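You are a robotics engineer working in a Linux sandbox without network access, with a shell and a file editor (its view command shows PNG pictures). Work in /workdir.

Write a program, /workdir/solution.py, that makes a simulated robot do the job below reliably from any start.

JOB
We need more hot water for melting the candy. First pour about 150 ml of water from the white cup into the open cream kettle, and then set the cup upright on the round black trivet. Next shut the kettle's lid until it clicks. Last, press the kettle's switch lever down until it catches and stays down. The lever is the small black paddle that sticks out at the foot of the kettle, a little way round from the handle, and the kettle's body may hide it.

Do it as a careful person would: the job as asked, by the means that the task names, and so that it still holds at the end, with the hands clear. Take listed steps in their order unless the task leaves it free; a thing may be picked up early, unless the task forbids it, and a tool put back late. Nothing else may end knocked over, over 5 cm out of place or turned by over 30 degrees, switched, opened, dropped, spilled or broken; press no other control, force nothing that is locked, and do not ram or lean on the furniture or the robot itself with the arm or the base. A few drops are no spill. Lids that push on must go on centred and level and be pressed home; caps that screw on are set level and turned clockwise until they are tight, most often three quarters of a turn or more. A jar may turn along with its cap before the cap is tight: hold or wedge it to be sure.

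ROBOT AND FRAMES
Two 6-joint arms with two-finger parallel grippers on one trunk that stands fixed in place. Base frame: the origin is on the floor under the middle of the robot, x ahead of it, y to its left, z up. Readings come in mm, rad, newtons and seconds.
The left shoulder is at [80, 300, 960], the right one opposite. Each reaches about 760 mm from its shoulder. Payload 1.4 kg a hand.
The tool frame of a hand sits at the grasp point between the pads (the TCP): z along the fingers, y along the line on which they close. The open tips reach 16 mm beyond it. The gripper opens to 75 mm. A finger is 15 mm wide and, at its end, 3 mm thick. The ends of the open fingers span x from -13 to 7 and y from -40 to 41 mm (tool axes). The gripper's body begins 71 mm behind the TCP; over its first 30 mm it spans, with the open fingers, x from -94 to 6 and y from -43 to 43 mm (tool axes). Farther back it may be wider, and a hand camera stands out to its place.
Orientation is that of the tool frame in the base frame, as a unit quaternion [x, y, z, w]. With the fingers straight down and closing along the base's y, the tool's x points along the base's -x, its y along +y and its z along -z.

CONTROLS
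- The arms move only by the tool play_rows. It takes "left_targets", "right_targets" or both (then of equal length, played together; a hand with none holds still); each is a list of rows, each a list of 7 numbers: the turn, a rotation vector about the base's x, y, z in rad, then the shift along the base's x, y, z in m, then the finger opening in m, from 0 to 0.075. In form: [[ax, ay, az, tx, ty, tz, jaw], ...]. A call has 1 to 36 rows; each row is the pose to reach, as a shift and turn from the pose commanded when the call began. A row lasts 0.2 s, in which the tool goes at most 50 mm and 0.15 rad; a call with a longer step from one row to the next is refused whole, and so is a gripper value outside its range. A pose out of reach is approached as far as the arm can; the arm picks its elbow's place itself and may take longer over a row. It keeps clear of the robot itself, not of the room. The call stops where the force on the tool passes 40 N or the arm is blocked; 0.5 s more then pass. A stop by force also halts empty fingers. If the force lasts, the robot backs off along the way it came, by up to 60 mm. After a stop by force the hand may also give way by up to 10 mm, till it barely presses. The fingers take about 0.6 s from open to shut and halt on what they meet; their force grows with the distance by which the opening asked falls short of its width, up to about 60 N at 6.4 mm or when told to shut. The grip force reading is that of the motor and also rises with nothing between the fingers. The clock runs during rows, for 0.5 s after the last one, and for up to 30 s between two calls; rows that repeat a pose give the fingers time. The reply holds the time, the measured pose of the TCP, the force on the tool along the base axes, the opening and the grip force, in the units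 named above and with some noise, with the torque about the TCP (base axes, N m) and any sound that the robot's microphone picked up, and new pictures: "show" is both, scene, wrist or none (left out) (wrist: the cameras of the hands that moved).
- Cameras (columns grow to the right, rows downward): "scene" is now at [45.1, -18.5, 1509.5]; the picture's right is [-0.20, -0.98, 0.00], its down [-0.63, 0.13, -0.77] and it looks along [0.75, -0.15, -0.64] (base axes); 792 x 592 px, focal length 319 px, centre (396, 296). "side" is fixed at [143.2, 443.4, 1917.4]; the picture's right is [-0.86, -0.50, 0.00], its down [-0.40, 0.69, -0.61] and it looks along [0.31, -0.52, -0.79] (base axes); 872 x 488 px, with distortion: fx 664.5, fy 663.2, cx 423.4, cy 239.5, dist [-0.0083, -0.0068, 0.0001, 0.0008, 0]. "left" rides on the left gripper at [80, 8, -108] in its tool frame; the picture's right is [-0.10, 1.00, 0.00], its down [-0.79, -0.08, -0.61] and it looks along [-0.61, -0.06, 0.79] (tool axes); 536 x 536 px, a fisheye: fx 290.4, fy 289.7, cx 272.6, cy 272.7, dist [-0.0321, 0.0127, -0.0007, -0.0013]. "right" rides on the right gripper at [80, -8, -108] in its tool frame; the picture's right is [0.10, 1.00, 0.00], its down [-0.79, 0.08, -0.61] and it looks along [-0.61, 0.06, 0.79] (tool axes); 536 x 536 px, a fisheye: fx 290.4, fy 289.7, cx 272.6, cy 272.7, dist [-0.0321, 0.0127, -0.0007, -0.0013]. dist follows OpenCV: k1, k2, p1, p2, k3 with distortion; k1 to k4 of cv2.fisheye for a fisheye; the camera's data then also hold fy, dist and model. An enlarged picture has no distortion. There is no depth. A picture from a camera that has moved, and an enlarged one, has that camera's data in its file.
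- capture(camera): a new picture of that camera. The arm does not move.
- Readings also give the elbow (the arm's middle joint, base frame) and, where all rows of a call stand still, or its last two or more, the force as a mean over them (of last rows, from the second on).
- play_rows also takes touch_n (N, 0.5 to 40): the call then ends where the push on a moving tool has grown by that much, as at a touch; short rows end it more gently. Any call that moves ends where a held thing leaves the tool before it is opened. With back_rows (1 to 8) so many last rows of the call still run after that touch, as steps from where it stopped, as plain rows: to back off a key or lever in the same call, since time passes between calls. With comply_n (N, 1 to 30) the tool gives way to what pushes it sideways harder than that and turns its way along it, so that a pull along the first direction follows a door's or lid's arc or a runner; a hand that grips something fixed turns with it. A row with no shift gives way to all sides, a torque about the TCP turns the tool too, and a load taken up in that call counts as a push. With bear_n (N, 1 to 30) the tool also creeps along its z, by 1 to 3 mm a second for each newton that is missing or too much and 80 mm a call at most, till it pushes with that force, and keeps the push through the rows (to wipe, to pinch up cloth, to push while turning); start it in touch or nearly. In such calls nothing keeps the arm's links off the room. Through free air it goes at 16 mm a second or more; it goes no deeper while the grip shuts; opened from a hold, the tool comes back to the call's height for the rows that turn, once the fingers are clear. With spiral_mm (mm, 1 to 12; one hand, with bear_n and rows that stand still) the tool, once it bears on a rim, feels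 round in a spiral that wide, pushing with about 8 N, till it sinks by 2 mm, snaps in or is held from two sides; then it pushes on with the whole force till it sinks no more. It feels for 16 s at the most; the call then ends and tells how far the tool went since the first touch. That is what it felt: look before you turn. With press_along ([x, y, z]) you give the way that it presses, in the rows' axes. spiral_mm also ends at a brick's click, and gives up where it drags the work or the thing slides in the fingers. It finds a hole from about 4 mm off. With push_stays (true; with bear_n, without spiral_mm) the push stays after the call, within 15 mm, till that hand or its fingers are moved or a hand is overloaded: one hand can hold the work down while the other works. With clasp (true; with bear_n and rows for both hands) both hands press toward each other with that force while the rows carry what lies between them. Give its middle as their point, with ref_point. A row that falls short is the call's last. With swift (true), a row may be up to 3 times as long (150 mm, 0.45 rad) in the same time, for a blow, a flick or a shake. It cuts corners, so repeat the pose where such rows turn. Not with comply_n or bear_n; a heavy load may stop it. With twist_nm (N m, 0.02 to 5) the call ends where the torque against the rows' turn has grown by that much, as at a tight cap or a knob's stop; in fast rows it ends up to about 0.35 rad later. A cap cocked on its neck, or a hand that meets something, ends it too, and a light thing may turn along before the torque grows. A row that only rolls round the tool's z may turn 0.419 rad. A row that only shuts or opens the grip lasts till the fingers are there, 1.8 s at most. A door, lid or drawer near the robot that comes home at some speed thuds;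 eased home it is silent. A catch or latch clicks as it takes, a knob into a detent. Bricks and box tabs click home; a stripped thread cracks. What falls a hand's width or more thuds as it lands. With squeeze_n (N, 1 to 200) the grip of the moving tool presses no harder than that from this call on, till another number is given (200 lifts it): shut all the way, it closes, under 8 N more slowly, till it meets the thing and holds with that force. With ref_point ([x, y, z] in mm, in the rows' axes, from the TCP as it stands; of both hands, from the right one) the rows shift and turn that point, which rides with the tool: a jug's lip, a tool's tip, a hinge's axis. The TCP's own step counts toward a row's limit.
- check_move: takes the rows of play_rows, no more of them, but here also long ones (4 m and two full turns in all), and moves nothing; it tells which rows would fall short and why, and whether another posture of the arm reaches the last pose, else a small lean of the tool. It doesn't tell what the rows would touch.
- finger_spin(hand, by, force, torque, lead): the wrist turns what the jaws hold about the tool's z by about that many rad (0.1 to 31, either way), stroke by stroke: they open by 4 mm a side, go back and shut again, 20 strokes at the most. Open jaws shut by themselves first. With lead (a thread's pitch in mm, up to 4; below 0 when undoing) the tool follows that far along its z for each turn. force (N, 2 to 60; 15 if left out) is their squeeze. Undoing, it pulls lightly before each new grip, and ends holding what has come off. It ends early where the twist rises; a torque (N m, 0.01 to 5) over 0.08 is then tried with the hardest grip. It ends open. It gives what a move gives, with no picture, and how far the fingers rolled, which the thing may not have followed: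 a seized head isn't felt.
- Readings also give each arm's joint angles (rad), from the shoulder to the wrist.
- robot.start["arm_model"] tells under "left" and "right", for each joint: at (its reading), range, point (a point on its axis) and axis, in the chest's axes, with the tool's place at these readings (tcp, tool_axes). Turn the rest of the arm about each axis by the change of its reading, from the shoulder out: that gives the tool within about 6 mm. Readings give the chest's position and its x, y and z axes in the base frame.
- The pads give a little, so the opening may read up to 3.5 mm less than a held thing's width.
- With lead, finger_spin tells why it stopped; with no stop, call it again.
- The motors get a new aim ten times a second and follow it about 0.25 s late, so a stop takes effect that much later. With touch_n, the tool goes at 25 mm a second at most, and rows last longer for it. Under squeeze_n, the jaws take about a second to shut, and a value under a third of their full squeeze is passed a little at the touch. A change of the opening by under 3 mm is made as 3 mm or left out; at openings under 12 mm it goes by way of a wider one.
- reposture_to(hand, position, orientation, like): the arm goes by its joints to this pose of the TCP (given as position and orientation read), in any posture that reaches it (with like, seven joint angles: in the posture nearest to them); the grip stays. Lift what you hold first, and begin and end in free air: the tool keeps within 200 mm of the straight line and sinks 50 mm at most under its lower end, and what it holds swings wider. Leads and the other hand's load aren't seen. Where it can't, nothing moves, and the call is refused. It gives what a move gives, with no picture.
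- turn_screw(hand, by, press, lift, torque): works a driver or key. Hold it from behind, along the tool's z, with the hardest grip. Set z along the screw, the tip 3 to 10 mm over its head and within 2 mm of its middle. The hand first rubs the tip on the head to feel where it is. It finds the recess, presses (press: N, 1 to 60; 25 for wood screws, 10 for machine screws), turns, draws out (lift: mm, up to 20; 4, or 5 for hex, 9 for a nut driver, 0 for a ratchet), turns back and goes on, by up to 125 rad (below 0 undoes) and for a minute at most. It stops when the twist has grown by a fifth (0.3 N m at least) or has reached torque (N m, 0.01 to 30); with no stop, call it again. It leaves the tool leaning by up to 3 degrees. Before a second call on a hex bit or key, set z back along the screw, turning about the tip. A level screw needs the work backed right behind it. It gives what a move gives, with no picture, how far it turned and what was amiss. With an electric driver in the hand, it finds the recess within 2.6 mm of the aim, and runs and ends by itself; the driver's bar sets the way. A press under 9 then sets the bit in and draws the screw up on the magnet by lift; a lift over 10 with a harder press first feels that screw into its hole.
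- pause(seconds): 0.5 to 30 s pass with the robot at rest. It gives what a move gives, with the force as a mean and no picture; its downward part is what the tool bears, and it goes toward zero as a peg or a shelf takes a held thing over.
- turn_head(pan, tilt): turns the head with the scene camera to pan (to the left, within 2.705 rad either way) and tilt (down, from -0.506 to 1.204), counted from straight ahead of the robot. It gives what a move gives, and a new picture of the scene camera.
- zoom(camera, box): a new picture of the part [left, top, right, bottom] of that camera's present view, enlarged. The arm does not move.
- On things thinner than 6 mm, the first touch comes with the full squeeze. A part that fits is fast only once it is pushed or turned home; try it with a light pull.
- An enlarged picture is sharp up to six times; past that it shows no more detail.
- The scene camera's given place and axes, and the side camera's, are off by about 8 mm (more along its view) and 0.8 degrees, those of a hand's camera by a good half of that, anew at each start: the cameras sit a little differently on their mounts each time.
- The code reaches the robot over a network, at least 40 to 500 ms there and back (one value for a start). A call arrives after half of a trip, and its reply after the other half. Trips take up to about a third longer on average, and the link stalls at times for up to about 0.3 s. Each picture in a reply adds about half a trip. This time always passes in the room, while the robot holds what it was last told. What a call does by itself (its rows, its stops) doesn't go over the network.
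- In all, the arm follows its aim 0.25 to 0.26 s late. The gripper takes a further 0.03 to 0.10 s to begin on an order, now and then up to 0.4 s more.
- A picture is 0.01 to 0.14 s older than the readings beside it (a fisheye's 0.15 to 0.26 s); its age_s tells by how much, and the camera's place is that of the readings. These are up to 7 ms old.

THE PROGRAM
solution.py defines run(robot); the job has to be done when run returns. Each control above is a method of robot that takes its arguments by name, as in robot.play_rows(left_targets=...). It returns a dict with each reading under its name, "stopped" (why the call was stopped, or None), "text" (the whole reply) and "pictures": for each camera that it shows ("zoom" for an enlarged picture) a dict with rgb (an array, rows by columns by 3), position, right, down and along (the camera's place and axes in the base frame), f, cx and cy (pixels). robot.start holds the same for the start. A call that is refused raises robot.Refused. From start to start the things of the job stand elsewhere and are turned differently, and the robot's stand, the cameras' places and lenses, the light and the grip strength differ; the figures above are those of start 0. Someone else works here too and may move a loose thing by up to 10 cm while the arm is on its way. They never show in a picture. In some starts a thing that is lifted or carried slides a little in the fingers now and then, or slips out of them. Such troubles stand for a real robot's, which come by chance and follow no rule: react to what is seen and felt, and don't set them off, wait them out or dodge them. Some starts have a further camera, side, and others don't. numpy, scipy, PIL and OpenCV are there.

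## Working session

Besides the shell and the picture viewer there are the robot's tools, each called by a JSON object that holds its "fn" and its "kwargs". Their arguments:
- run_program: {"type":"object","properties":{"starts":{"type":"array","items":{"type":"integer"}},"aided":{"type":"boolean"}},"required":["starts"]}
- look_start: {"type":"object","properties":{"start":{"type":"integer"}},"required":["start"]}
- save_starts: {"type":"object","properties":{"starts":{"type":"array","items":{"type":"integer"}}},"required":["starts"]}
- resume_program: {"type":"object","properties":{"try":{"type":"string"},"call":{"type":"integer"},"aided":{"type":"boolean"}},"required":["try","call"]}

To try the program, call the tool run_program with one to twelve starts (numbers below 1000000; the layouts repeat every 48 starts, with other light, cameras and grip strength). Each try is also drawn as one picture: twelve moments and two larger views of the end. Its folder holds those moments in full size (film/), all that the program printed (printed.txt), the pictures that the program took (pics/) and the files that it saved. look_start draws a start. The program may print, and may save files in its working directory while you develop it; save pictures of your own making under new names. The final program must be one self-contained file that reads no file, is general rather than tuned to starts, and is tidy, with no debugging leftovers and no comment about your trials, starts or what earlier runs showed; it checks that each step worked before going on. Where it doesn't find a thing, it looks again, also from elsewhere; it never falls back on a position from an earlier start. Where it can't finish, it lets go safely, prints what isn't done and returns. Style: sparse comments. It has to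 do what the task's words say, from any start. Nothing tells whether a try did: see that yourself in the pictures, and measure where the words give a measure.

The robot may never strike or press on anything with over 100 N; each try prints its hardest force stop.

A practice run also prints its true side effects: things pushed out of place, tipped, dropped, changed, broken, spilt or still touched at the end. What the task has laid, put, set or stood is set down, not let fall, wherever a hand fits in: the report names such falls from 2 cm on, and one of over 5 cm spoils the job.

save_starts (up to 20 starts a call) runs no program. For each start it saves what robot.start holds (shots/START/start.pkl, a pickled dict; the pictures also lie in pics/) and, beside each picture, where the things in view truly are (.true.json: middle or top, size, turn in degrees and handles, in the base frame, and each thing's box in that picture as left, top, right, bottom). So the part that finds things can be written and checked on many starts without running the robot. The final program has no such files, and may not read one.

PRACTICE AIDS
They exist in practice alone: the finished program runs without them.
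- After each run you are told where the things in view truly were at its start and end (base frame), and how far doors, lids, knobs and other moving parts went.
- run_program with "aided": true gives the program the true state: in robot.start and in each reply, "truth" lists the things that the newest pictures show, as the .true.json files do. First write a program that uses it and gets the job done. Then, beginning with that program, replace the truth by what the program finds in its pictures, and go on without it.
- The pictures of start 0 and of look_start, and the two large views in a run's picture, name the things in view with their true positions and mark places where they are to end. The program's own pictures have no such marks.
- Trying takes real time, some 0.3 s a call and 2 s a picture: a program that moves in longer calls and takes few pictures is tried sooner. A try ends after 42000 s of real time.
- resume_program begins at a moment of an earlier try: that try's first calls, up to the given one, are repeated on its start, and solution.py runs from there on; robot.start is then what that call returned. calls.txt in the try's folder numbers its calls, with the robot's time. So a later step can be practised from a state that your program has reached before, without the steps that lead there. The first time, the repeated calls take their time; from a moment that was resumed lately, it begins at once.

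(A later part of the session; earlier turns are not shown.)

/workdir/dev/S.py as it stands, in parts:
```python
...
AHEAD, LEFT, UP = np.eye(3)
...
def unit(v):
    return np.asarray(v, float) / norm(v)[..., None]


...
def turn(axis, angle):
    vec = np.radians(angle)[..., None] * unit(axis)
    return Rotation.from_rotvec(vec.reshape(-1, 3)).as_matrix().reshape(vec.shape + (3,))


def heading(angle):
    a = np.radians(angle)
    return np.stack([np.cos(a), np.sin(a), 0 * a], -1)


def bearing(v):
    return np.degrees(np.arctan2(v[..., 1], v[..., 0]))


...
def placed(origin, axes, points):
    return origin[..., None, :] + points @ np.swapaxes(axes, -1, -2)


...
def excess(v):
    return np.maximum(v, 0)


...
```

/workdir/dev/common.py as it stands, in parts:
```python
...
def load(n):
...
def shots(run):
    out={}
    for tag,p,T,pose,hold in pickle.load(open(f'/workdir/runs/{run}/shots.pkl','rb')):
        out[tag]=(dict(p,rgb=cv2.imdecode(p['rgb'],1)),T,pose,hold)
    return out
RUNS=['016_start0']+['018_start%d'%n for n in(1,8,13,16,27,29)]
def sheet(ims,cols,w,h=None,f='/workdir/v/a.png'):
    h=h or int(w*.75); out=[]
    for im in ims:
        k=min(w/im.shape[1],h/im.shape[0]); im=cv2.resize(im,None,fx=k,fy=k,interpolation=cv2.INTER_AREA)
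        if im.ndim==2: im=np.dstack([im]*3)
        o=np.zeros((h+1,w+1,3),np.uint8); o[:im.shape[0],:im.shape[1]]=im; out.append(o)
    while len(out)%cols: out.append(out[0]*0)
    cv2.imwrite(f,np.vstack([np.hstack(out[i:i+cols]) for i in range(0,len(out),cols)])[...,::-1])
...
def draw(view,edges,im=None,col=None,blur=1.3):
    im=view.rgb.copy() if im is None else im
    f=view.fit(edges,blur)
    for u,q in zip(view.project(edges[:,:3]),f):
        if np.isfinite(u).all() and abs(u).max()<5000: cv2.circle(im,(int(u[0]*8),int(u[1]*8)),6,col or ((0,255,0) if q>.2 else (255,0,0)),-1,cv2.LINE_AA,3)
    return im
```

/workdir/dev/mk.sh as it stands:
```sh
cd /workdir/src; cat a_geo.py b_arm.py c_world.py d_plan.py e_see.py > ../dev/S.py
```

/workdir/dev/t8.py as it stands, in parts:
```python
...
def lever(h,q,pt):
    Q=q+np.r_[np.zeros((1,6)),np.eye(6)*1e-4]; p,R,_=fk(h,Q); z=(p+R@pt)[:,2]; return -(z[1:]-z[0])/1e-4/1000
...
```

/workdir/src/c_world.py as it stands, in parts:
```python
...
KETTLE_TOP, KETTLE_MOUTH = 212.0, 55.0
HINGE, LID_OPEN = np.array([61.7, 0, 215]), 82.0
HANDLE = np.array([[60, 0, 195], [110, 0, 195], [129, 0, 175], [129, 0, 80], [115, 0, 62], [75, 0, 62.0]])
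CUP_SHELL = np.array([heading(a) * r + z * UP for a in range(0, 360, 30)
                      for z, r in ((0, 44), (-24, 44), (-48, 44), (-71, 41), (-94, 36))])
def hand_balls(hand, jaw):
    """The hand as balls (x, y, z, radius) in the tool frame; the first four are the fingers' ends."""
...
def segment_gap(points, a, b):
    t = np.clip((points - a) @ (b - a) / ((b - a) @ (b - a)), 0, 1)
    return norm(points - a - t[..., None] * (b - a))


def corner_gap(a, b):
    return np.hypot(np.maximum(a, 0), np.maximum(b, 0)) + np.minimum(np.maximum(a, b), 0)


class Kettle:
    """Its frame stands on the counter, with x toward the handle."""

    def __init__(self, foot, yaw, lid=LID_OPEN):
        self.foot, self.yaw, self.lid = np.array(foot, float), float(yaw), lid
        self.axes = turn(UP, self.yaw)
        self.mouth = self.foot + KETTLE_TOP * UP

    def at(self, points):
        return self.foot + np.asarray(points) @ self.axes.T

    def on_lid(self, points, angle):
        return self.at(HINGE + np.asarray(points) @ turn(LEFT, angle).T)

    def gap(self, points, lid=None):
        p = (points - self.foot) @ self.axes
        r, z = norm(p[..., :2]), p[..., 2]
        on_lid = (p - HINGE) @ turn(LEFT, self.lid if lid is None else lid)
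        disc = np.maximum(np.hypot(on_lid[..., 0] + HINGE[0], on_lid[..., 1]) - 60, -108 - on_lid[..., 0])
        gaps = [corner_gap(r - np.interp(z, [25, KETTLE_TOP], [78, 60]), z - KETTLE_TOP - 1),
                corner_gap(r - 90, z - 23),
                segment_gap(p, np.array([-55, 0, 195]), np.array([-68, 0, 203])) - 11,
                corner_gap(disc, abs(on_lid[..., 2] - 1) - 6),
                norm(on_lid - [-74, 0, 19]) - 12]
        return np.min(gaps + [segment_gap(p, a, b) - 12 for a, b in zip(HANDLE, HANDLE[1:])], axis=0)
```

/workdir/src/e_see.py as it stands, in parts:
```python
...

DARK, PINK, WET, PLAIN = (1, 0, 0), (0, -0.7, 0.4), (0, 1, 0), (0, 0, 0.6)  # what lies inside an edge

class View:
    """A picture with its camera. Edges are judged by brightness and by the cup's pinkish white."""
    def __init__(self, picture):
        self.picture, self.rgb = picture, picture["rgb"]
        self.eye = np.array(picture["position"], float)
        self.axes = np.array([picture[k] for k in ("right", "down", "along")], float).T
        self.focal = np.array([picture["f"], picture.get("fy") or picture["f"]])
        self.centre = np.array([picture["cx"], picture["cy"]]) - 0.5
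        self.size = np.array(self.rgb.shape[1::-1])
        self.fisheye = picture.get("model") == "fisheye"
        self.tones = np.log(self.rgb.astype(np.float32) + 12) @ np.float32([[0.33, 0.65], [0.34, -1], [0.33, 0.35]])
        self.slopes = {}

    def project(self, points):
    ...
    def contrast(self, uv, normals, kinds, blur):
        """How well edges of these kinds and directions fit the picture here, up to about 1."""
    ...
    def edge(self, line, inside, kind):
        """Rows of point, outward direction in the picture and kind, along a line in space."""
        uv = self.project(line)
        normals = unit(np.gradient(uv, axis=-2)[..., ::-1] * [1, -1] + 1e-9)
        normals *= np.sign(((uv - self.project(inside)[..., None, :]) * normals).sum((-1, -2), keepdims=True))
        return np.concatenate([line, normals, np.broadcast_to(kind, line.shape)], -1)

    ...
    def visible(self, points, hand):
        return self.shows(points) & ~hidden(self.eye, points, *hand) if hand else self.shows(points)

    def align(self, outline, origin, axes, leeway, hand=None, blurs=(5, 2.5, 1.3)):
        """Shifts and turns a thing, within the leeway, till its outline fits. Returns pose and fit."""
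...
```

View /workdir/v/a.png

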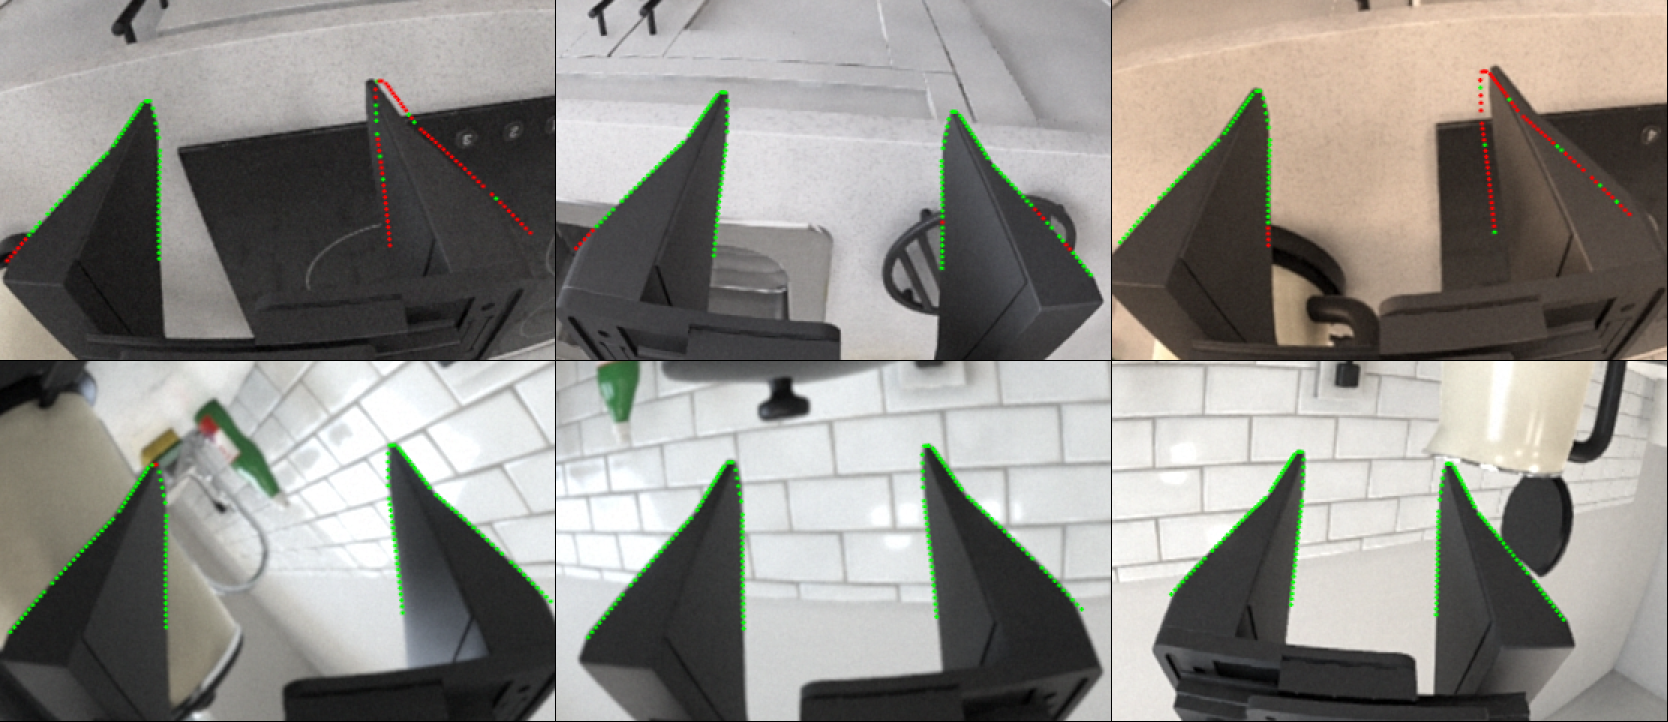

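```bash
cd /workdir; python3 - <<'E'
s=open('src/c_world.py').read()
i=s.index('class Kettle:')
s=s[:i]+'''class Kettle:
    """Its frame stands on the counter, with x toward the handle."""

    CREAM_PARTS = 2

    def __init__(self, foot, axes, lid=LID_OPEN):
        self.foot, self.axes, self.lid = foot, axes, lid
        self.mouth = self.at(KETTLE_TOP * UP)

    def at(self, points):
        return self.foot + np.asarray(points) @ self.axes.T

    def on_lid(self, points, angle):
        return self.at(HINGE + np.asarray(points) @ turn(LEFT, angle).T)

    def parts(self, points, lid=None):
        """Distances to body, spout, base, foot, mouth, handle, lid, stem, knob and lever."""
        p = (points - self.foot) @ self.axes
        x, y, z = np.moveaxis(p, -1, 0)
        u, v, w = np.moveaxis((p - [G[0], 0, G[1]]) @ turn(LEFT, self.lid if lid is None else lid), -1, 0)
        out, across, _ = np.moveaxis(p @ turn(UP, bearing(PADDLE)), -1, 0)
        r, on_lid, on_knob = np.hypot(x, y), np.hypot(u + G[0], v), np.hypot(u + G[2], v)
        loop = corner_gap(x - G[3] + G[4] / 100 * (z - 125), abs(z - G[5]) - G[6]) - G[7]
        return np.array([
            corner_gap(r - np.interp(z, [36, 124, KETTLE_TOP], G[8:11]), np.maximum(z - G[11], G[12] - z)),
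            segment_gap(p, np.array([-50, 0, 190]), np.array([-69, 0, 204])) - 9,
            corner_gap(r - G[13], abs(z - G[14] / 2) - G[14] / 2),
            corner_gap(r - G[8] + 1.5, abs(z - 25) - 15),
            corner_gap(r - G[15], abs(z - G[11]) - 0.6),
            np.maximum(corner_gap(abs(loop) - G[16], abs(y) - G[17]) - 9, 50 - x),
            corner_gap(np.maximum(on_lid - G[18], -G[19] - u), np.maximum(G[20] - w, w - G[21] + G[22] * (on_lid / 60)**2)),
            corner_gap(on_knob - G[23], abs(w - 12) - 8),
            corner_gap(on_knob - G[24], abs(w - G[25]) - G[26]) - 3,
            corner_gap(corner_gap(abs(out - G[27]) - G[28], abs(across) - G[29]), abs(z - G[30]) - 3)])

    def gap(self, points, lid=None):
        return self.parts(points, lid)[:-1].min(0)


G = np.array([61.7, 215, 74, 103, 0, 128, 42, 25, 78, 70, 60, 212, 36, 90, 23, 57, 3, 3, 60, 108, -2, 8, 5, 5.5, 8, 19, 1, 112, 18, 12, 39])
'''
s=s.replace("HANDLE = np.array([[60, 0, 195], [110, 0, 195], [129, 0, 175], [129, 0, 80], [115, 0, 62], [75, 0, 62.0]])\n","PADDLE = 116 * heading(-60.0) + 42 * UP\n")
s=s.replace("G[22] * (on_lid / 60)**2","G[22] * np.minimum(on_lid / 60, 1)**2")
open('src/c_world.py','w').write(s)
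s=open('src/e_see.py').read()
s=s.replace('''        self.tones = np.log(self.rgb.astype(np.float32) + 12) @ np.float32([[0.33, 0.65], [0.34, -1], [0.33, 0.35]])
''','''        rgb = self.rgb.astype(np.float32) + 12
        self.tones = np.dstack([rgb.mean(-1) / np.percentile(rgb, 75), np.log(rgb) @ np.float32([0.65, -1, 0.35])])
''').replace("DARK, PINK, WET, PLAIN = (1, 0, 0), (0, -0.7, 0.4), (0, 1, 0), (0, 0, 0.6)","DARK, PINK, WET, CREAM = (1, 0, 0), (0, -0.7, 0.4), (0, 1, 0), (0, 0.4, 0.5)")
s+='''

def kettle_outline(lid):
    def outline(view, foot, axes):
        kettle, rays = Kettle(foot, axes, lid), view.rays(3)
        middle = kettle.at([25, 0, 150]) - view.eye
        chord = np.sqrt(excess(195**2 - middle @ middle + (rays @ middle)**2))
        depth, far = excess(rays @ middle - chord), rays @ middle + chord
        part = np.full(depth.shape, -1)
        for _ in range(60):
            live = (part < 0) & (depth < far)
            gaps = kettle.parts(view.eye + rays[live] * depth[live, None])
            depth[live] += gaps.min(0)
            part[live] = np.where(gaps.min(0) < 0.3, gaps.argmin(0), -1)
        depth[part < 0] = np.inf
        dark, rows = part >= Kettle.CREAM_PARTS, []
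        for mask, kind, valid in ((dark, DARK, dark | True), (part >= 0, CREAM, ~dark)):
            slope = np.dstack(np.gradient(-cv2.GaussianBlur(mask * 1.0, (0, 0), 1))[::-1])
            for a, b in ((np.s_[1:], np.s_[:-1]), (np.s_[:, 1:], np.s_[:, :-1])):
                on = (mask[a] != mask[b]) & valid[a] & valid[b]
                points = view.eye + (rays[a] + rays[b])[on] * np.minimum(depth[a], depth[b])[on, None] / 2
                rows.append(np.c_[points, unit((slope[a] + slope[b])[on] + 1e-9), np.tile(kind, (len(points), 1))])
        return np.vstack(rows)
    return outline


def finger_outline(jaw):
    def outline(view, position, axes):
        return np.vstack([view.edge(placed(position, axes, (np.linspace(a, b, n)[1:-1] + jaw / 2 * LEFT) * [1, s, 1]),
                                    position + axes @ [0, s * (jaw / 2 + 5), -30], DARK)
                          for s in (1, -1) for a, b, n in zip(FINGER, FINGER[1:], (22, 7, 5, 14, 18, 12))])
    return outline
'''
open('src/e_see.py','w').write(s)
s=open('src/c_world.py').read()
s=s.replace("CUP_SHELL =","""FINGER = np.array([[-33.5, 0, -23.4], [-10.6, 0, 11.7], [5.4, 0, 16.3], [5.4, 3, 16.3], [5.3, 7.5, -9.5],
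                   [8.7, 16.7, -40.5], [8.7, 22.8, -56]])
CUP_SHELL =""")
open('src/c_world.py','w').write(s)
E
sh dev/mk.sh; cd dev; cat > u2.py <<'E'
from common import *; from S import *
import time
def wrist(p,pose,h,jaw):
    v=View(p); o,_,f=v.align(finger_outline(jaw),*pose,[10,10,10,0,0,0],blurs=(4,2,1.3))
    if f>.6: v.eye-=o-pose[0]
    b=hand_balls(h,jaw)[:-3]
    return v,(placed(*pose,b[:,:3]),b[:,3])
if __name__=='__main__':
  ims=[];D=[]
  for r in RUNS:
    Z=shots(r)
    for t,lid,j in(('kettle',82.,0),('lid',0.,0),('knob',3.,60),('touch',3.,60),('lever90',0.,75),('lever35',0.,75)):
        if t not in Z: continue
        p,T,pose,_=Z[t]; K=Z['kettle'][1]['kettle']['centre']; foot=np.array([K[0]+11,K[1]-30,910]); t0=time.time()
        v,hand=wrist(p,pose,'left',j) if j else (View(p),None)
        o,A,f=v.align(kettle_outline(lid),foot,turn(UP,110.),[25,25,25,7,7,7] if j else [20,20,12,1,1,8],hand,blurs=(6,3,1.5))
        D.append((v,o,A,lid,hand)); print(r,t,o-foot,Rotation.from_matrix(A@turn(UP,-110.)).as_rotvec(degrees=True),'%.2f %.1fs'%(f,time.time()-t0))
        if r in('018_start16',): ims.append(draw(v,kettle_outline(lid)(v,o,A)))
  for d in D: d[0].slopes={}
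  pickle.dump(D,open('../v/kfits.pkl','wb'))
  sheet(ims,3,640,560)
E
python3 u2.py
```

```text
016_start0 kettle [-4.6 -5.7 -0.6] [-0.9  0.5  2.5] 0.42 1.4s
016_start0 lid [-4.2 -5.3 -0.3] [-0.4  0.2 -1.4] 0.41 1.4s
016_start0 knob [ 10.8 -14.    0.2] [-2.7 -1.8 -1.2] 0.43 1.4s
016_start0 touch [  9.2 -17.5   4.3] [-4.3 -1.7 -0.6] 0.41 1.9s
016_start0 lever90 [ -3.6 -11.3   0. ] [1.3 0.1 1.4] 0.47 2.0s
016_start0 lever35 [-2.4 -8.5  4.2] [ 0.2 -1.2  3. ] 0.43 2.1s
018_start1 kettle [  4.6  -5.3 -10.3] [ 0.3 -0.6  0.8] 0.40 1.6s
018_start1 lid [  4.8  -5.6 -10.8] [-0.2 -0.3  1.2] 0.41 1.6s
018_start1 knob [ 2.5 -5.4  1.7] [-0.7  0.7 -1.6] 0.52 1.5s
018_start1 touch [ 4.9 -9.   3.8] [-1.1 -1.3 -1.4] 0.48 1.9s
018_start1 lever90 [ 1.3 -1.6  0.8] [ 1.6 -1.1 -2.4] 0.52 1.7s
018_start1 lever35 [ -7.1 -11.3  -5.8] [ 1.2 -0.2  4.1] 0.40 1.5s
018_start8 kettle [ 10.5 -10.2  -4.2] [-0.3  0.5 -0.1] 0.42 1.5s
018_start8 lid [ 8.3 -8.7 -1.7] [0.3 0.1 2. ] 0.42 1.2s
018_start8 knob [  9.2  10.6 -25. ] [ 2.   2.7 -0.6] 0.47 1.1s
018_start8 touch [16.1 -5.2 -8.9] [-1.4  5.1  1.4] 0.37 1.8s
018_start8 lever90 [ -4.2  -4.7 -11.7] [-1.8  2.4  0. ] 0.47 1.6s
018_start8 lever35 [ -8.7 -11.2 -25. ] [5.8 2.2 5.3] 0.45 1.5s
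018_start13 kettle [16.8 -6.7 -8.7] [-0.4  0.2 -1.9] 0.40 1.7s
018_start13 lid [23.3 -6.2 -9.8] [ 0.1 -0.  -2.7] 0.40 1.0s
018_start13 knob [ 12.4 -13.6  -8.9] [-1.   0.2 -2.9] 0.46 1.5s
018_start13 touch [ 8.8 -5.2 -2. ] [-0.7 -1.3 -0.3] 0.42 1.7s
018_start13 lever90 [ -3.4 -10.2  -8. ] [3.  2.3 0.5] 0.50 1.3s
018_start13 lever35 [  2.9  -9.7 -12.5] [ 4.  -1.1  6.3] 0.46 1.4s
018_start16 kettle [ 9.4  0.3 -7.2] [-0.5  0.6 -1.2] 0.42 1.6s
018_start16 lid [ 8.7  1.2 -6. ] [ 0.1 -0.1 -0.8] 0.40 1.2s
018_start16 knob [ 14.3 -13.4  -8. ] [-0.5  0.9 -3.7] 0.43 1.5s
018_start16 touch [  6.4 -16.3   6.8] [-2.9 -1.8  0.1] 0.44 1.9s
018_start16 lever90 [ 0.6 -4.3  2.7] [ 0.8  0.2 -1.8] 0.52 1.8s
018_start16 lever35 [ 0.3 -5.3  2. ] [ 1.9 -1.4  3.3] 0.48 1.4s
018_start27 kettle [-1.  -3.7 -8.1] [-0.   0.4 -2.8] 0.42 2.1s
018_start27 lid [ 4.7 -4.6 -9.2] [ 0.3  0.6 -0.8] 0.44 1.1s
018_start27 knob [ 4.4 -8.7 -2.7] [-1.7  0.3 -3.8] 0.54 1.6s
018_start27 touch [-1.3  1.1 -1.5] [ 0.9  2.7 -5.9] 0.37 2.0s
018_start27 lever90 [ -0.2 -10.9 -13.4] [ 6.4 -1.   2.9] 0.52 1.5s
018_start27 lever35 [-3.  -4.4 -7.4] [ 3.2 -1.  -1.4] 0.48 1.3s
018_start29 kettle [ 1.1  1.9 13.1] [-0.3  0.6  2.4] 0.47 1.8s
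018_start29 lid [1.5 1.2 8.3] [-0.3  0.2 -2.5] 0.36 1.1s
018_start29 knob [11.6 -7.7  0.5] [-0.   1.  -2.5] 0.46 1.6s
018_start29 touch [-2.4 -0.5  3.2] [-1.2  3.2  2.5] 0.36 1.8s
018_start29 lever90 [ 4.8 -8.8 -2.6] [ 1.9 -1.1  1.2] 0.46 1.7s
018_start29 lever35 [ 1.2 -4.5 -0.5] [ 2.3 -2.4  3.2] 0.48 1.8s
```

View /workdir/v/a.png

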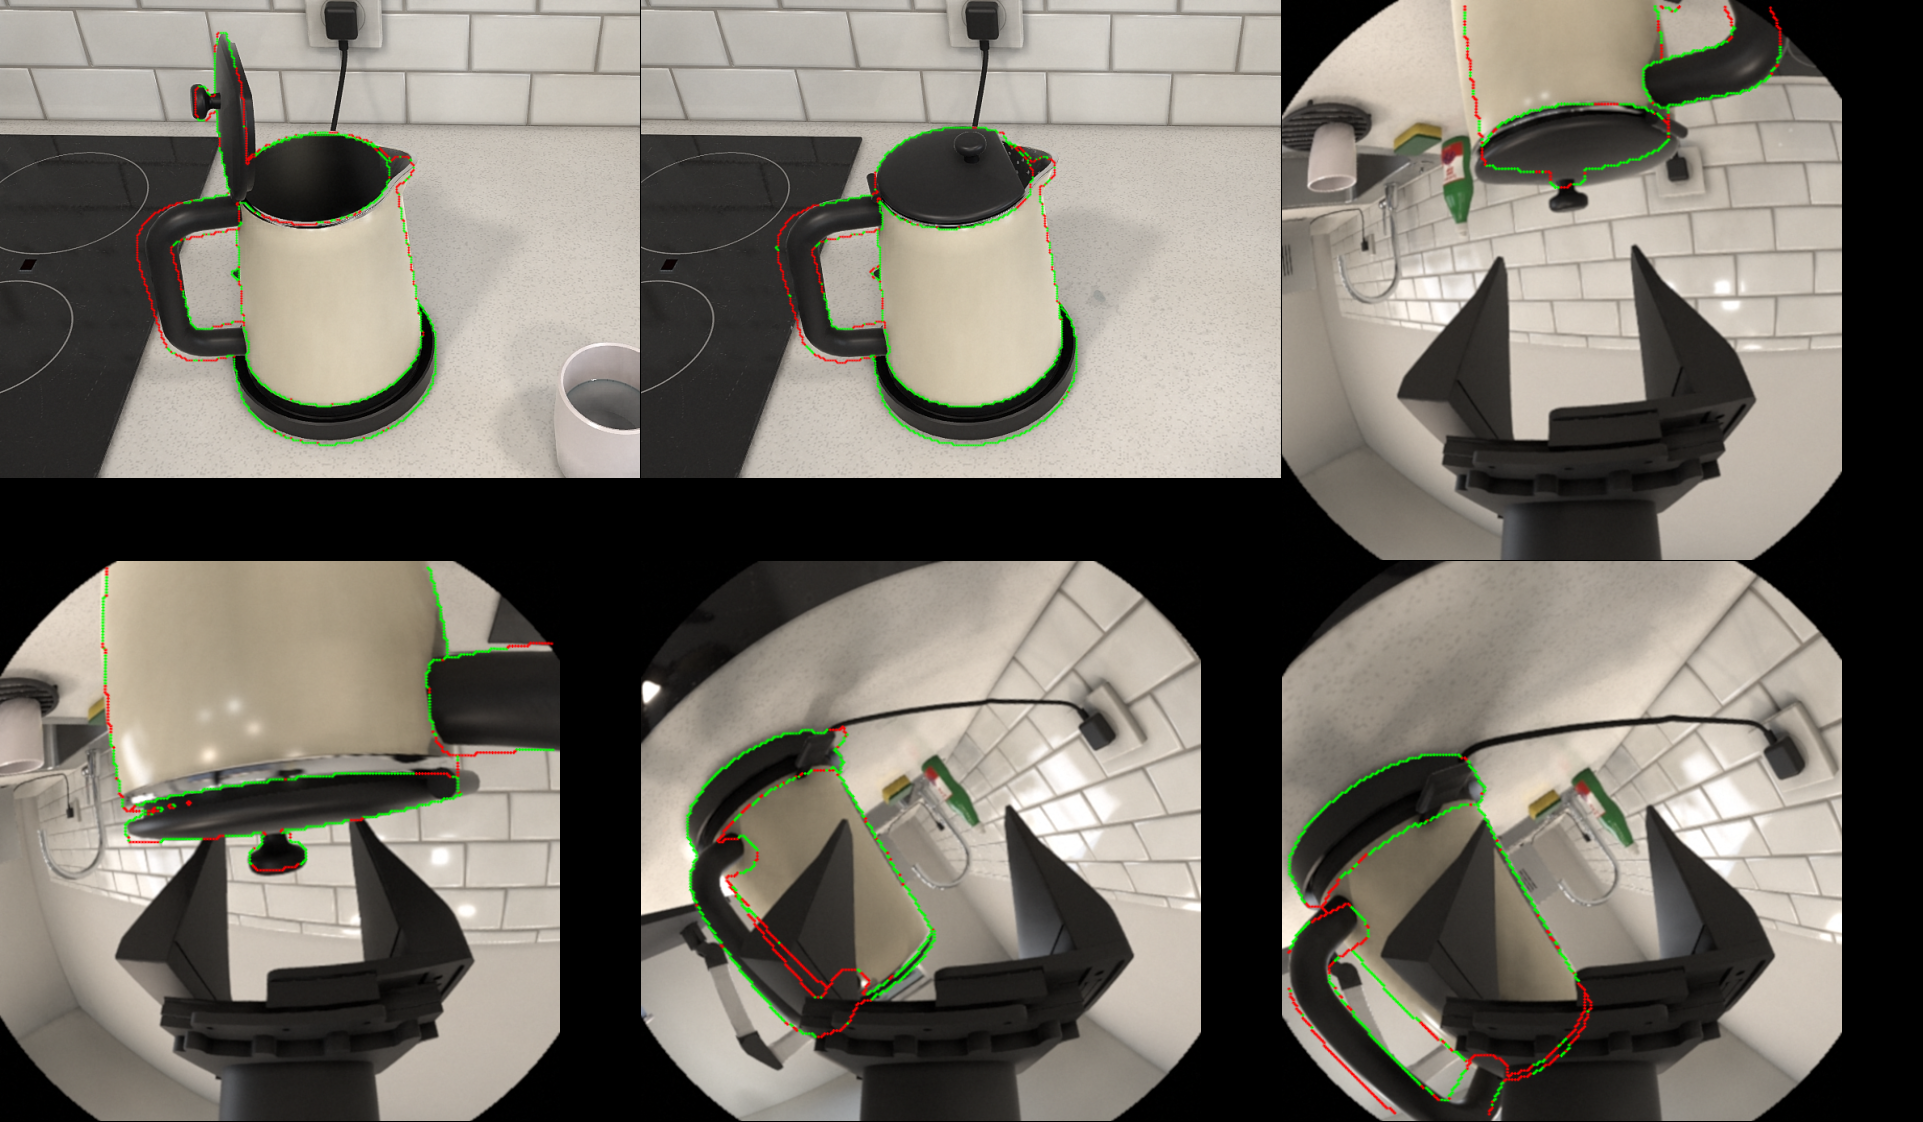

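```bash
cd /workdir; python3 - <<'E'
s=open('src/c_world.py').read()
s=s.replace("""            corner_gap(r - G[13], abs""","""            corner_gap(abs(r - G[10]) - 1.5, abs(z - G[11] + 3.5) - 3.5),
            corner_gap(r - G[13], abs""").replace("    CREAM_PARTS = 2\n\n","").replace("body, spout, base","body, spout, band, base")
open('src/c_world.py','w').write(s)
s=open('src/e_see.py').read()
s=s.replace("""        dark, rows = part >= Kettle.CREAM_PARTS, []
        for mask, kind, valid in ((dark, DARK, dark | True), (part >= 0, CREAM, ~dark)):""","""        rows = []
        for mask, kind in ((part > 2, DARK), (part == 0, CREAM)):
            valid = mask | (part <= 0)""")
open('src/e_see.py','w').write(s)
E
sh dev/mk.sh; cd dev; cat > u3.py <<'E'
from common import *; from S import *; import S
D=[list(d) for d in pickle.load(open('../v/kfits.pkl','rb'))]
F=[]
for r in RUNS:
    K=shots(r)['kettle'][1]['kettle']['centre']; F+=[np.array([K[0]+11,K[1]-30,910])]*6
print(shots(RUNS[0])['kettle'][1]['kettle base'])
G0=G.copy(); n=len(G)
def res(o,A,lid,P,part): return np.take_along_axis(Kettle(o,A,lid).parts(P).min(-1),part[None],0)[0]
def mv(o,A,x): return o+x[:3],Rotation.from_rotvec(x[3:],degrees=True).as_matrix()@A
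for reach in(10,8,6,5,4,3,3):
    H=np.eye(n)/16; b=(G0-G)/16; back=[]; med=[]
    for i,(v,o,A,lid,hand) in enumerate(D):
        e=kettle_outline(lid)(v,o,A); e=e[v.visible(e[:,:3],hand)]
        ray=unit(e[:,:3]-v.eye); al=np.arange(-8,8.1,1)[:,None]*ray[:,None]
        gp=Kettle(o,A,lid).parts(e[:,:3]); gp[:3,e[:,5]==1]=99; gp[1:,e[:,5]==0]=99; part=gp.argmin(0)
        r0=res(o,A,lid,e[:,None,:3]+al,part)
        t=np.arange(-reach,reach+.1,.25); c=v.contrast(v.project(e[:,:3])+t[:,None,None]*e[:,3:5],e[:,3:5],e[:,5:],1.3); v.slopes={}
        off=t[(c-.15*(t[:,None]/reach)**2).argmax(0)]
        J=np.stack([v.project(e[:,:3]+d)-v.project(e[:,:3]) for d in np.eye(3)],-1)
        P=e[:,:3]+(np.linalg.pinv(J)@(off[:,None]*e[:,3:5])[...,None])[...,0]
        ok=(c.max(0)>.3)&(abs(r0)<1.5); P=(P[:,None]+al)[ok]; part=part[ok]
        r=res(o,A,lid,P,part); w=.25/np.sqrt(1+(r/(reach/5))**2); med.append(np.median(abs(r)))
        Jx=np.stack([(res(*mv(o,A,d*.1),lid,P,part)-r)/.1 for d in np.eye(6)],1)*w[:,None]; Jg=[]
        for k in range(n): G[k]+=.1; Jg.append((res(o,A,lid,P,part)-r)/.1*w); G[k]-=.1
        Jg=np.array(Jg).T; r=r*w
        x0=np.r_[o-F[i],Rotation.from_matrix(A@turn(UP,-110.)).as_rotvec(degrees=True)]; W=np.diag(1/np.array([8,8,8,3,3,3] if hand else [8,8,8,.5,.5,.5])**2)
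        Hi=np.linalg.inv(Jx.T@Jx+W); bx=-Jx.T@r-W@x0; C=Jg.T@Jx
        H+=Jg.T@Jg-C@Hi@C.T; b+=-Jg.T@r-C@Hi@bx; back.append((Hi,bx,C))
    dg=np.linalg.solve(H,b); G+=dg
    for d,(Hi,bx,C) in zip(D,back): d[1],d[2]=mv(d[1],d[2],Hi@(bx-C.T@dg))
    print(reach,np.array(med).reshape(-1,6).mean(0).round(2).tolist())
print(G.round(1).tolist())
import re
s=open('../src/c_world.py').read(); open('../src/c_world.py','w').write(re.sub(r'\nG = .*','\nG = np.array(%s)'%G.round(1).tolist(),s))
E
python3 u3.py; sh mk.sh; python3 u2.py > /dev/null; python3 u3.py; sh mk.sh
```

```text
{'name': 'kettle base', 'centre': [561.0, 50.0, 921.0], 'size': [179.0, 179.0, 23.0], 'yaw': -71.0, 'tilt': 0, 'foot_top_z': [910.0, 933.0]}
10 [1.22, 1.23, 1.11, 0.74, 1.15, 1.23]
8 [0.82, 0.74, 0.68, 0.64, 0.74, 0.83]
6 [0.61, 0.59, 0.67, 0.51, 0.62, 0.7]
5 [0.51, 0.53, 0.63, 0.5, 0.59, 0.63]
4 [0.44, 0.48, 0.6, 0.42, 0.54, 0.56]
3 [0.38, 0.41, 0.55, 0.34, 0.46, 0.48]
3 [0.37, 0.4, 0.52, 0.34, 0.44, 0.46]
[62.9, 213.2, 76.2, 96.6, 3.2, 126.3, 38.8, 29.8, 80.3, 70.9, 61.4, 209.9, 36.3, 90.5, 23.6, 60.5, 2.2, 1.3, 59.8, 105.9, -4.0, 11.1, 7.0, 5.5, 8.8, 24.2, 1.6, 108.9, 18.6, 11.4, 37.5]
{'name': 'kettle base', 'centre': [561.0, 50.0, 921.0], 'size': [179.0, 179.0, 23.0], 'yaw': -71.0, 'tilt': 0, 'foot_top_z': [910.0, 933.0]}
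10 [0.52, 0.48, 0.56, 0.47, 1.05, 1.05]
8 [0.36, 0.36, 0.52, 0.4, 0.71, 0.71]
6 [0.34, 0.33, 0.52, 0.38, 0.58, 0.61]
5 [0.33, 0.32, 0.5, 0.36, 0.5, 0.55]
4 [0.32, 0.31, 0.47, 0.33, 0.46, 0.47]
3 [0.3, 0.3, 0.42, 0.28, 0.4, 0.39]
3 [0.3, 0.29, 0.42, 0.28, 0.39, 0.38]
[63.2, 213.5, 76.4, 96.5, 3.1, 126.0, 38.6, 30.4, 80.9, 71.2, 61.7, 209.3, 36.4, 91.1, 23.9, 63.3, 2.2, 1.2, 60.0, 104.2, -4.3, 12.0, 7.8, 5.6, 8.9, 24.8, 1.5, 106.2, 21.1, 11.3, 37.0]
```

```bash
cd /workdir/dev; sed -i 's/^G0=G.copy(); n=len(G)/G[15]=57.5; G[13]=89.7; G0=G.copy(); n=len(G)/; s/    dg=np.linalg.solve(H,b)/    H[15,15]+=1e6; H[13,13]+=1e6; dg=np.linalg.solve(H,b)/' u3.py; python3 u2.py >/dev/null; python3 u3.py | tail -2; sh mk.sh; python3 u2.py | cut -c10-
```

```text
3 [0.44, 0.39, 0.47, 0.31, 0.39, 0.35]
[63.4, 215.3, 77.1, 96.3, 3.0, 127.7, 38.8, 30.8, 80.6, 71.5, 62.0, 211.0, 36.5, 89.7, 28.3, 57.5, 2.2, 1.1, 60.5, 104.0, -4.6, 12.4, 8.1, 5.6, 8.9, 24.9, 1.5, 104.7, 23.6, 10.9, 37.6]
0 kettle [-2.4 -3.9 -4. ] [-0.1 -0.2 -0.9] 0.56 1.9s
0 lid [-2.9 -4.4 -3.4] [-0.3  0.1 -0.4] 0.59 1.6s
0 knob [-0.5 -7.9  0.7] [-0.9  1.9  5.1] 0.56 1.8s
0 touch [  3.5 -15.7  -0.1] [-3.   1.1  1.6] 0.44 1.7s
0 lever90 [ -3.8 -11.5   0.7] [ 0.6 -0.4  1.6] 0.58 1.8s
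0 lever35 [-3.2 -6.5  3.4] [-0.9 -0.1  0.9] 0.47 1.7s
1 kettle [ 12.3  -3.1 -14.9] [ 0.3 -0.7  1.1] 0.54 1.6s
1 lid [ 13.8  -3.2 -18. ] [-0.1 -0.5 -0. ] 0.56 1.5s
1 knob [ 5.5 -4.7 -0.2] [-0.4 -0.1 -1.9] 0.56 1.7s
1 touch [ 1.1 -8.6  1.6] [-0.4  1.   1.7] 0.49 1.8s
1 lever90 [-0.9 -4.4 -0.8] [ 1.  -0.6 -0.7] 0.56 1.7s
1 lever35 [-2.4 -2.3 -1.8] [ 1.2 -1.1 -0.7] 0.45 1.6s
8 kettle [11.5 -7.8 -6.8] [ 0.6 -0.1 -2.2] 0.58 1.5s
8 lid [11.1 -7.7 -6.2] [ 0.5  0.2 -1.7] 0.63 1.6s
8 knob [ -3.8  16.3 -24.9] [3.4 5.1 1.3] 0.55 1.7s
8 touch [  6.3   5.1 -15.5] [2.2 2.9 1.2] 0.43 1.7s
8 lever90 [ -4.   -6.6 -14. ] [-0.5  2.1 -0.4] 0.48 1.6s
8 lever35 [ -5.5  -3.8 -18.7] [4.8 1.3 0.3] 0.54 1.7s
13 kettle [ 26.8  -4.2 -14.4] [ 0.6 -0.1 -0.8] 0.55 1.7s
13 lid [ 26.   -4.9 -14.5] [ 0.3  0.2 -1. ] 0.56 1.5s
13 knob [ 0.9 -5.2 -9.1] [0.1 2.6 0.1] 0.60 1.6s
13 touch [ 3.5 -6.3 -5.9] [-0.6  1.7  0.7] 0.48 1.9s
13 lever90 [-1.2 -9.2 -2.1] [-1.   0.5 -1. ] 0.58 1.6s
13 lever35 [-2.9 -7.5 -5.7] [1.9 0.4 0.5] 0.50 1.7s
16 kettle [ 17.7   3.3 -13.9] [ 0.7  0.  -1.3] 0.52 1.7s
16 lid [ 16.6   3.1 -12.5] [ 0.4  0.1 -1. ] 0.58 1.6s
16 knob [  3.1 -11.4   3.2] [-1.6 -0.2  0.8] 0.52 1.6s
16 touch [  4.3 -16.5   2.6] [-2.5 -0.6  2.3] 0.49 1.7s
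16 lever90 [-0.9 -7.4  0.9] [0.4 0.2 0.1] 0.56 1.7s
16 lever35 [ 1.1 -7.9 -1.2] [ 0.7 -1.   3.6] 0.51 1.8s
27 kettle [  5.6  -2.1 -11.1] [ 0.9  0.1 -1.9] 0.56 1.8s
27 lid [  8.   -2.  -13.3] [ 0.7  0.4 -1.7] 0.58 1.3s
27 knob [-6.6 -3.7 -5.3] [ 0.   3.4 -0. ] 0.55 1.5s
27 touch [-1.7  6.1 -7. ] [2.3 2.8 1. ] 0.50 1.7s
27 lever90 [-3.6 -3.6 -4.1] [ 2.3 -0.4 -1.1] 0.56 2.0s
27 lever35 [-1.2 -6.5 -6.5] [ 2.6 -1.5 -2.1] 0.49 1.8s
29 kettle [ 2.1  3.2 11.1] [ 0.6 -0.3 -0.6] 0.50 1.7s
29 lid [ 2.4  2.7 10.6] [ 0.1  0.  -0.8] 0.52 1.4s
29 knob [ 10.3 -12.    9.2] [-1.9 -0.4  1.3] 0.54 1.7s
29 touch [  1.5 -17.9   6. ] [-3.1  0.5  2.9] 0.40 1.9s
29 lever90 [ 2.7 -8.2  4.3] [ 0.  -1.1  1. ] 0.58 1.7s
29 lever35 [-3.7 -3.6 -0.6] [ 2.5 -2.5 -1.6] 0.47 1.9s
```

View /workdir/v/a.png

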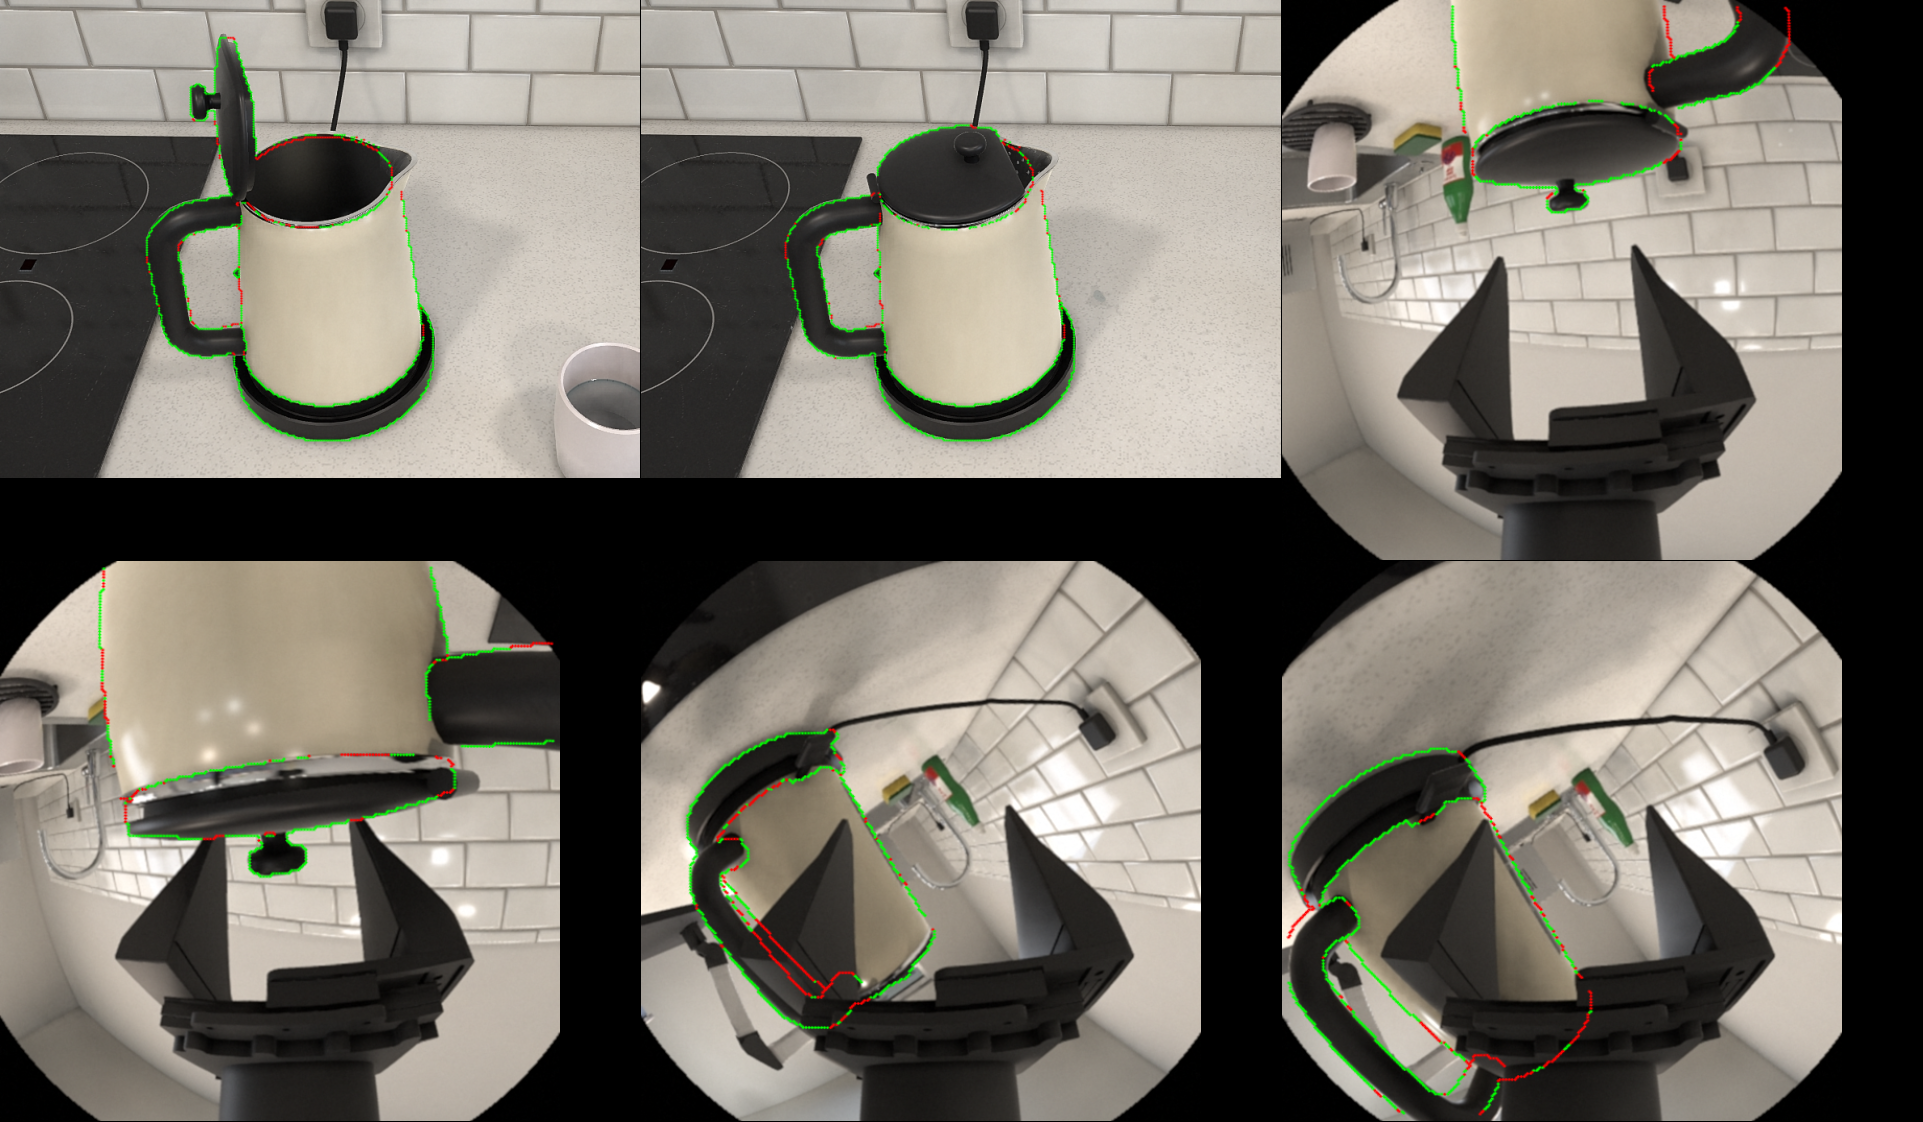

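```bash
cd /workdir/dev; python3 - <<'E'
from common import *
Z=shots(RUNS[0])
for t in('kettle','lid','lever35'):
    for k in('kettle','kettle lid','kettle switch'):
        if k in Z[t][1]: print(t,Z[t][1][k])
G=np.array([63.2, 213.5, 76.4, 96.5, 3.1, 126.0, 38.6, 30.4, 80.9, 71.2, 61.7, 209.3, 36.4, 91.1, 23.9, 63.3, 2.2, 1.2, 60.0, 104.2, -4.3, 12.0, 7.8, 5.6, 8.9, 24.8, 1.5, 106.2, 21.1, 11.3, 37.0]); print(G*.985)
E
ls ../runs/018_start1 ../runs/014_start4; grep -h -i " ml" ../runs/01[4-8]*/*.txt | head -20
```

```text
kettle {'name': 'kettle', 'centre': [550.0, 80.0, 1024.0], 'size': [219.0, 156.0, 196.0], 'yaw': 110.0, 'tilt': 0, 'foot_top_z': [926.0, 1122.0], 'handles': [[518.0, 168.0, 1039.0]]}
kettle {'name': 'kettle lid', 'centre': [542.0, 100.0, 1182.0], 'handles': [[535.0, 120.0, 1202.0]], 'moves': 'turns', 'axis': [-0.94, -0.34, 0.0], 'pivot': [540.0, 108.0, 1125.0], 'now': 82.0, 'shut_open': [0.0, 82.0]}
kettle {'name': 'kettle switch', 'centre': [633.0, 135.0, 948.0], 'handles': [[636.0, 139.0, 952.0]], 'moves': 'turns', 'axis': [-0.76, 0.65, 0.0], 'pivot': [607.0, 105.0, 948.0], 'now': 0.0, 'shut_open': [0.0, 14.0]}
lid {'name': 'kettle', 'centre': [550.0, 80.0, 1024.0], 'size': [219.0, 156.0, 196.0], 'yaw': 110.0, 'tilt': 0, 'foot_top_z': [926.0, 1122.0], 'handles': [[519.0, 168.0, 1039.0]]}
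lid {'name': 'kettle lid', 'centre': [559.0, 53.0, 1125.0], 'handles': [[565.0, 38.0, 1148.0]], 'moves': 'turns', 'axis': [-0.94, -0.34, 0.0], 'pivot': [540.0, 108.0, 1125.0], 'now': -0.0, 'shut_open': [0.0, 82.0]}
lid {'name': 'kettle switch', 'centre': [633.0, 135.0, 948.0], 'handles': [[636.0, 139.0, 952.0]], 'moves': 'turns', 'axis': [-0.76, 0.65, 0.0], 'pivot': [607.0, 105.0, 948.0], 'now': 0.0, 'shut_open': [0.0, 14.0]}
lever35 {'name': 'kettle', 'centre': [550.0, 80.0, 1024.0], 'size': [219.0, 156.0, 196.0], 'yaw': 110.0, 'tilt': 0, 'foot_top_z': [926.0, 1122.0], 'handles': [[519.0, 168.0, 1039.0]]}
lever35 {'name': 'kettle lid', 'centre': [559.0, 53.0, 1125.0], 'handles': [[565.0, 38.0, 1148.0]], 'moves': 'turns', 'axis': [-0.94, -0.34, 0.0], 'pivot': [540.0, 108.0, 1125.0], 'now': -0.0, 'shut_open': [0.0, 82.0]}
lever35 {'name': 'kettle switch', 'centre': [633.0, 135.0, 948.0], 'handles': [[636.0, 139.0, 952.0]], 'moves': 'turns', 'axis': [-0.76, 0.65, 0.0], 'pivot': [607.0, 105.0, 948.0], 'now': 0.0, 'shut_open': [0.0, 14.0]}
[ 62.3 210.3  75.3  95.1   3.1 124.1  38.   29.9  79.7  70.1  60.8 206.2  35.9  89.7  23.5  62.4   2.2   1.2  59.1 102.6  -4.2  11.8   7.7   5.5   8.8  24.4   1.5 104.6
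  20.8  11.1  36.4]
../runs/014_start4:
calls.txt
film
film.png
log.pkl
pics
printed.txt
solution.py

../runs/018_start1:
calls.txt
film
film.png
pics
printed.txt
shots.pkl
solution.py
```

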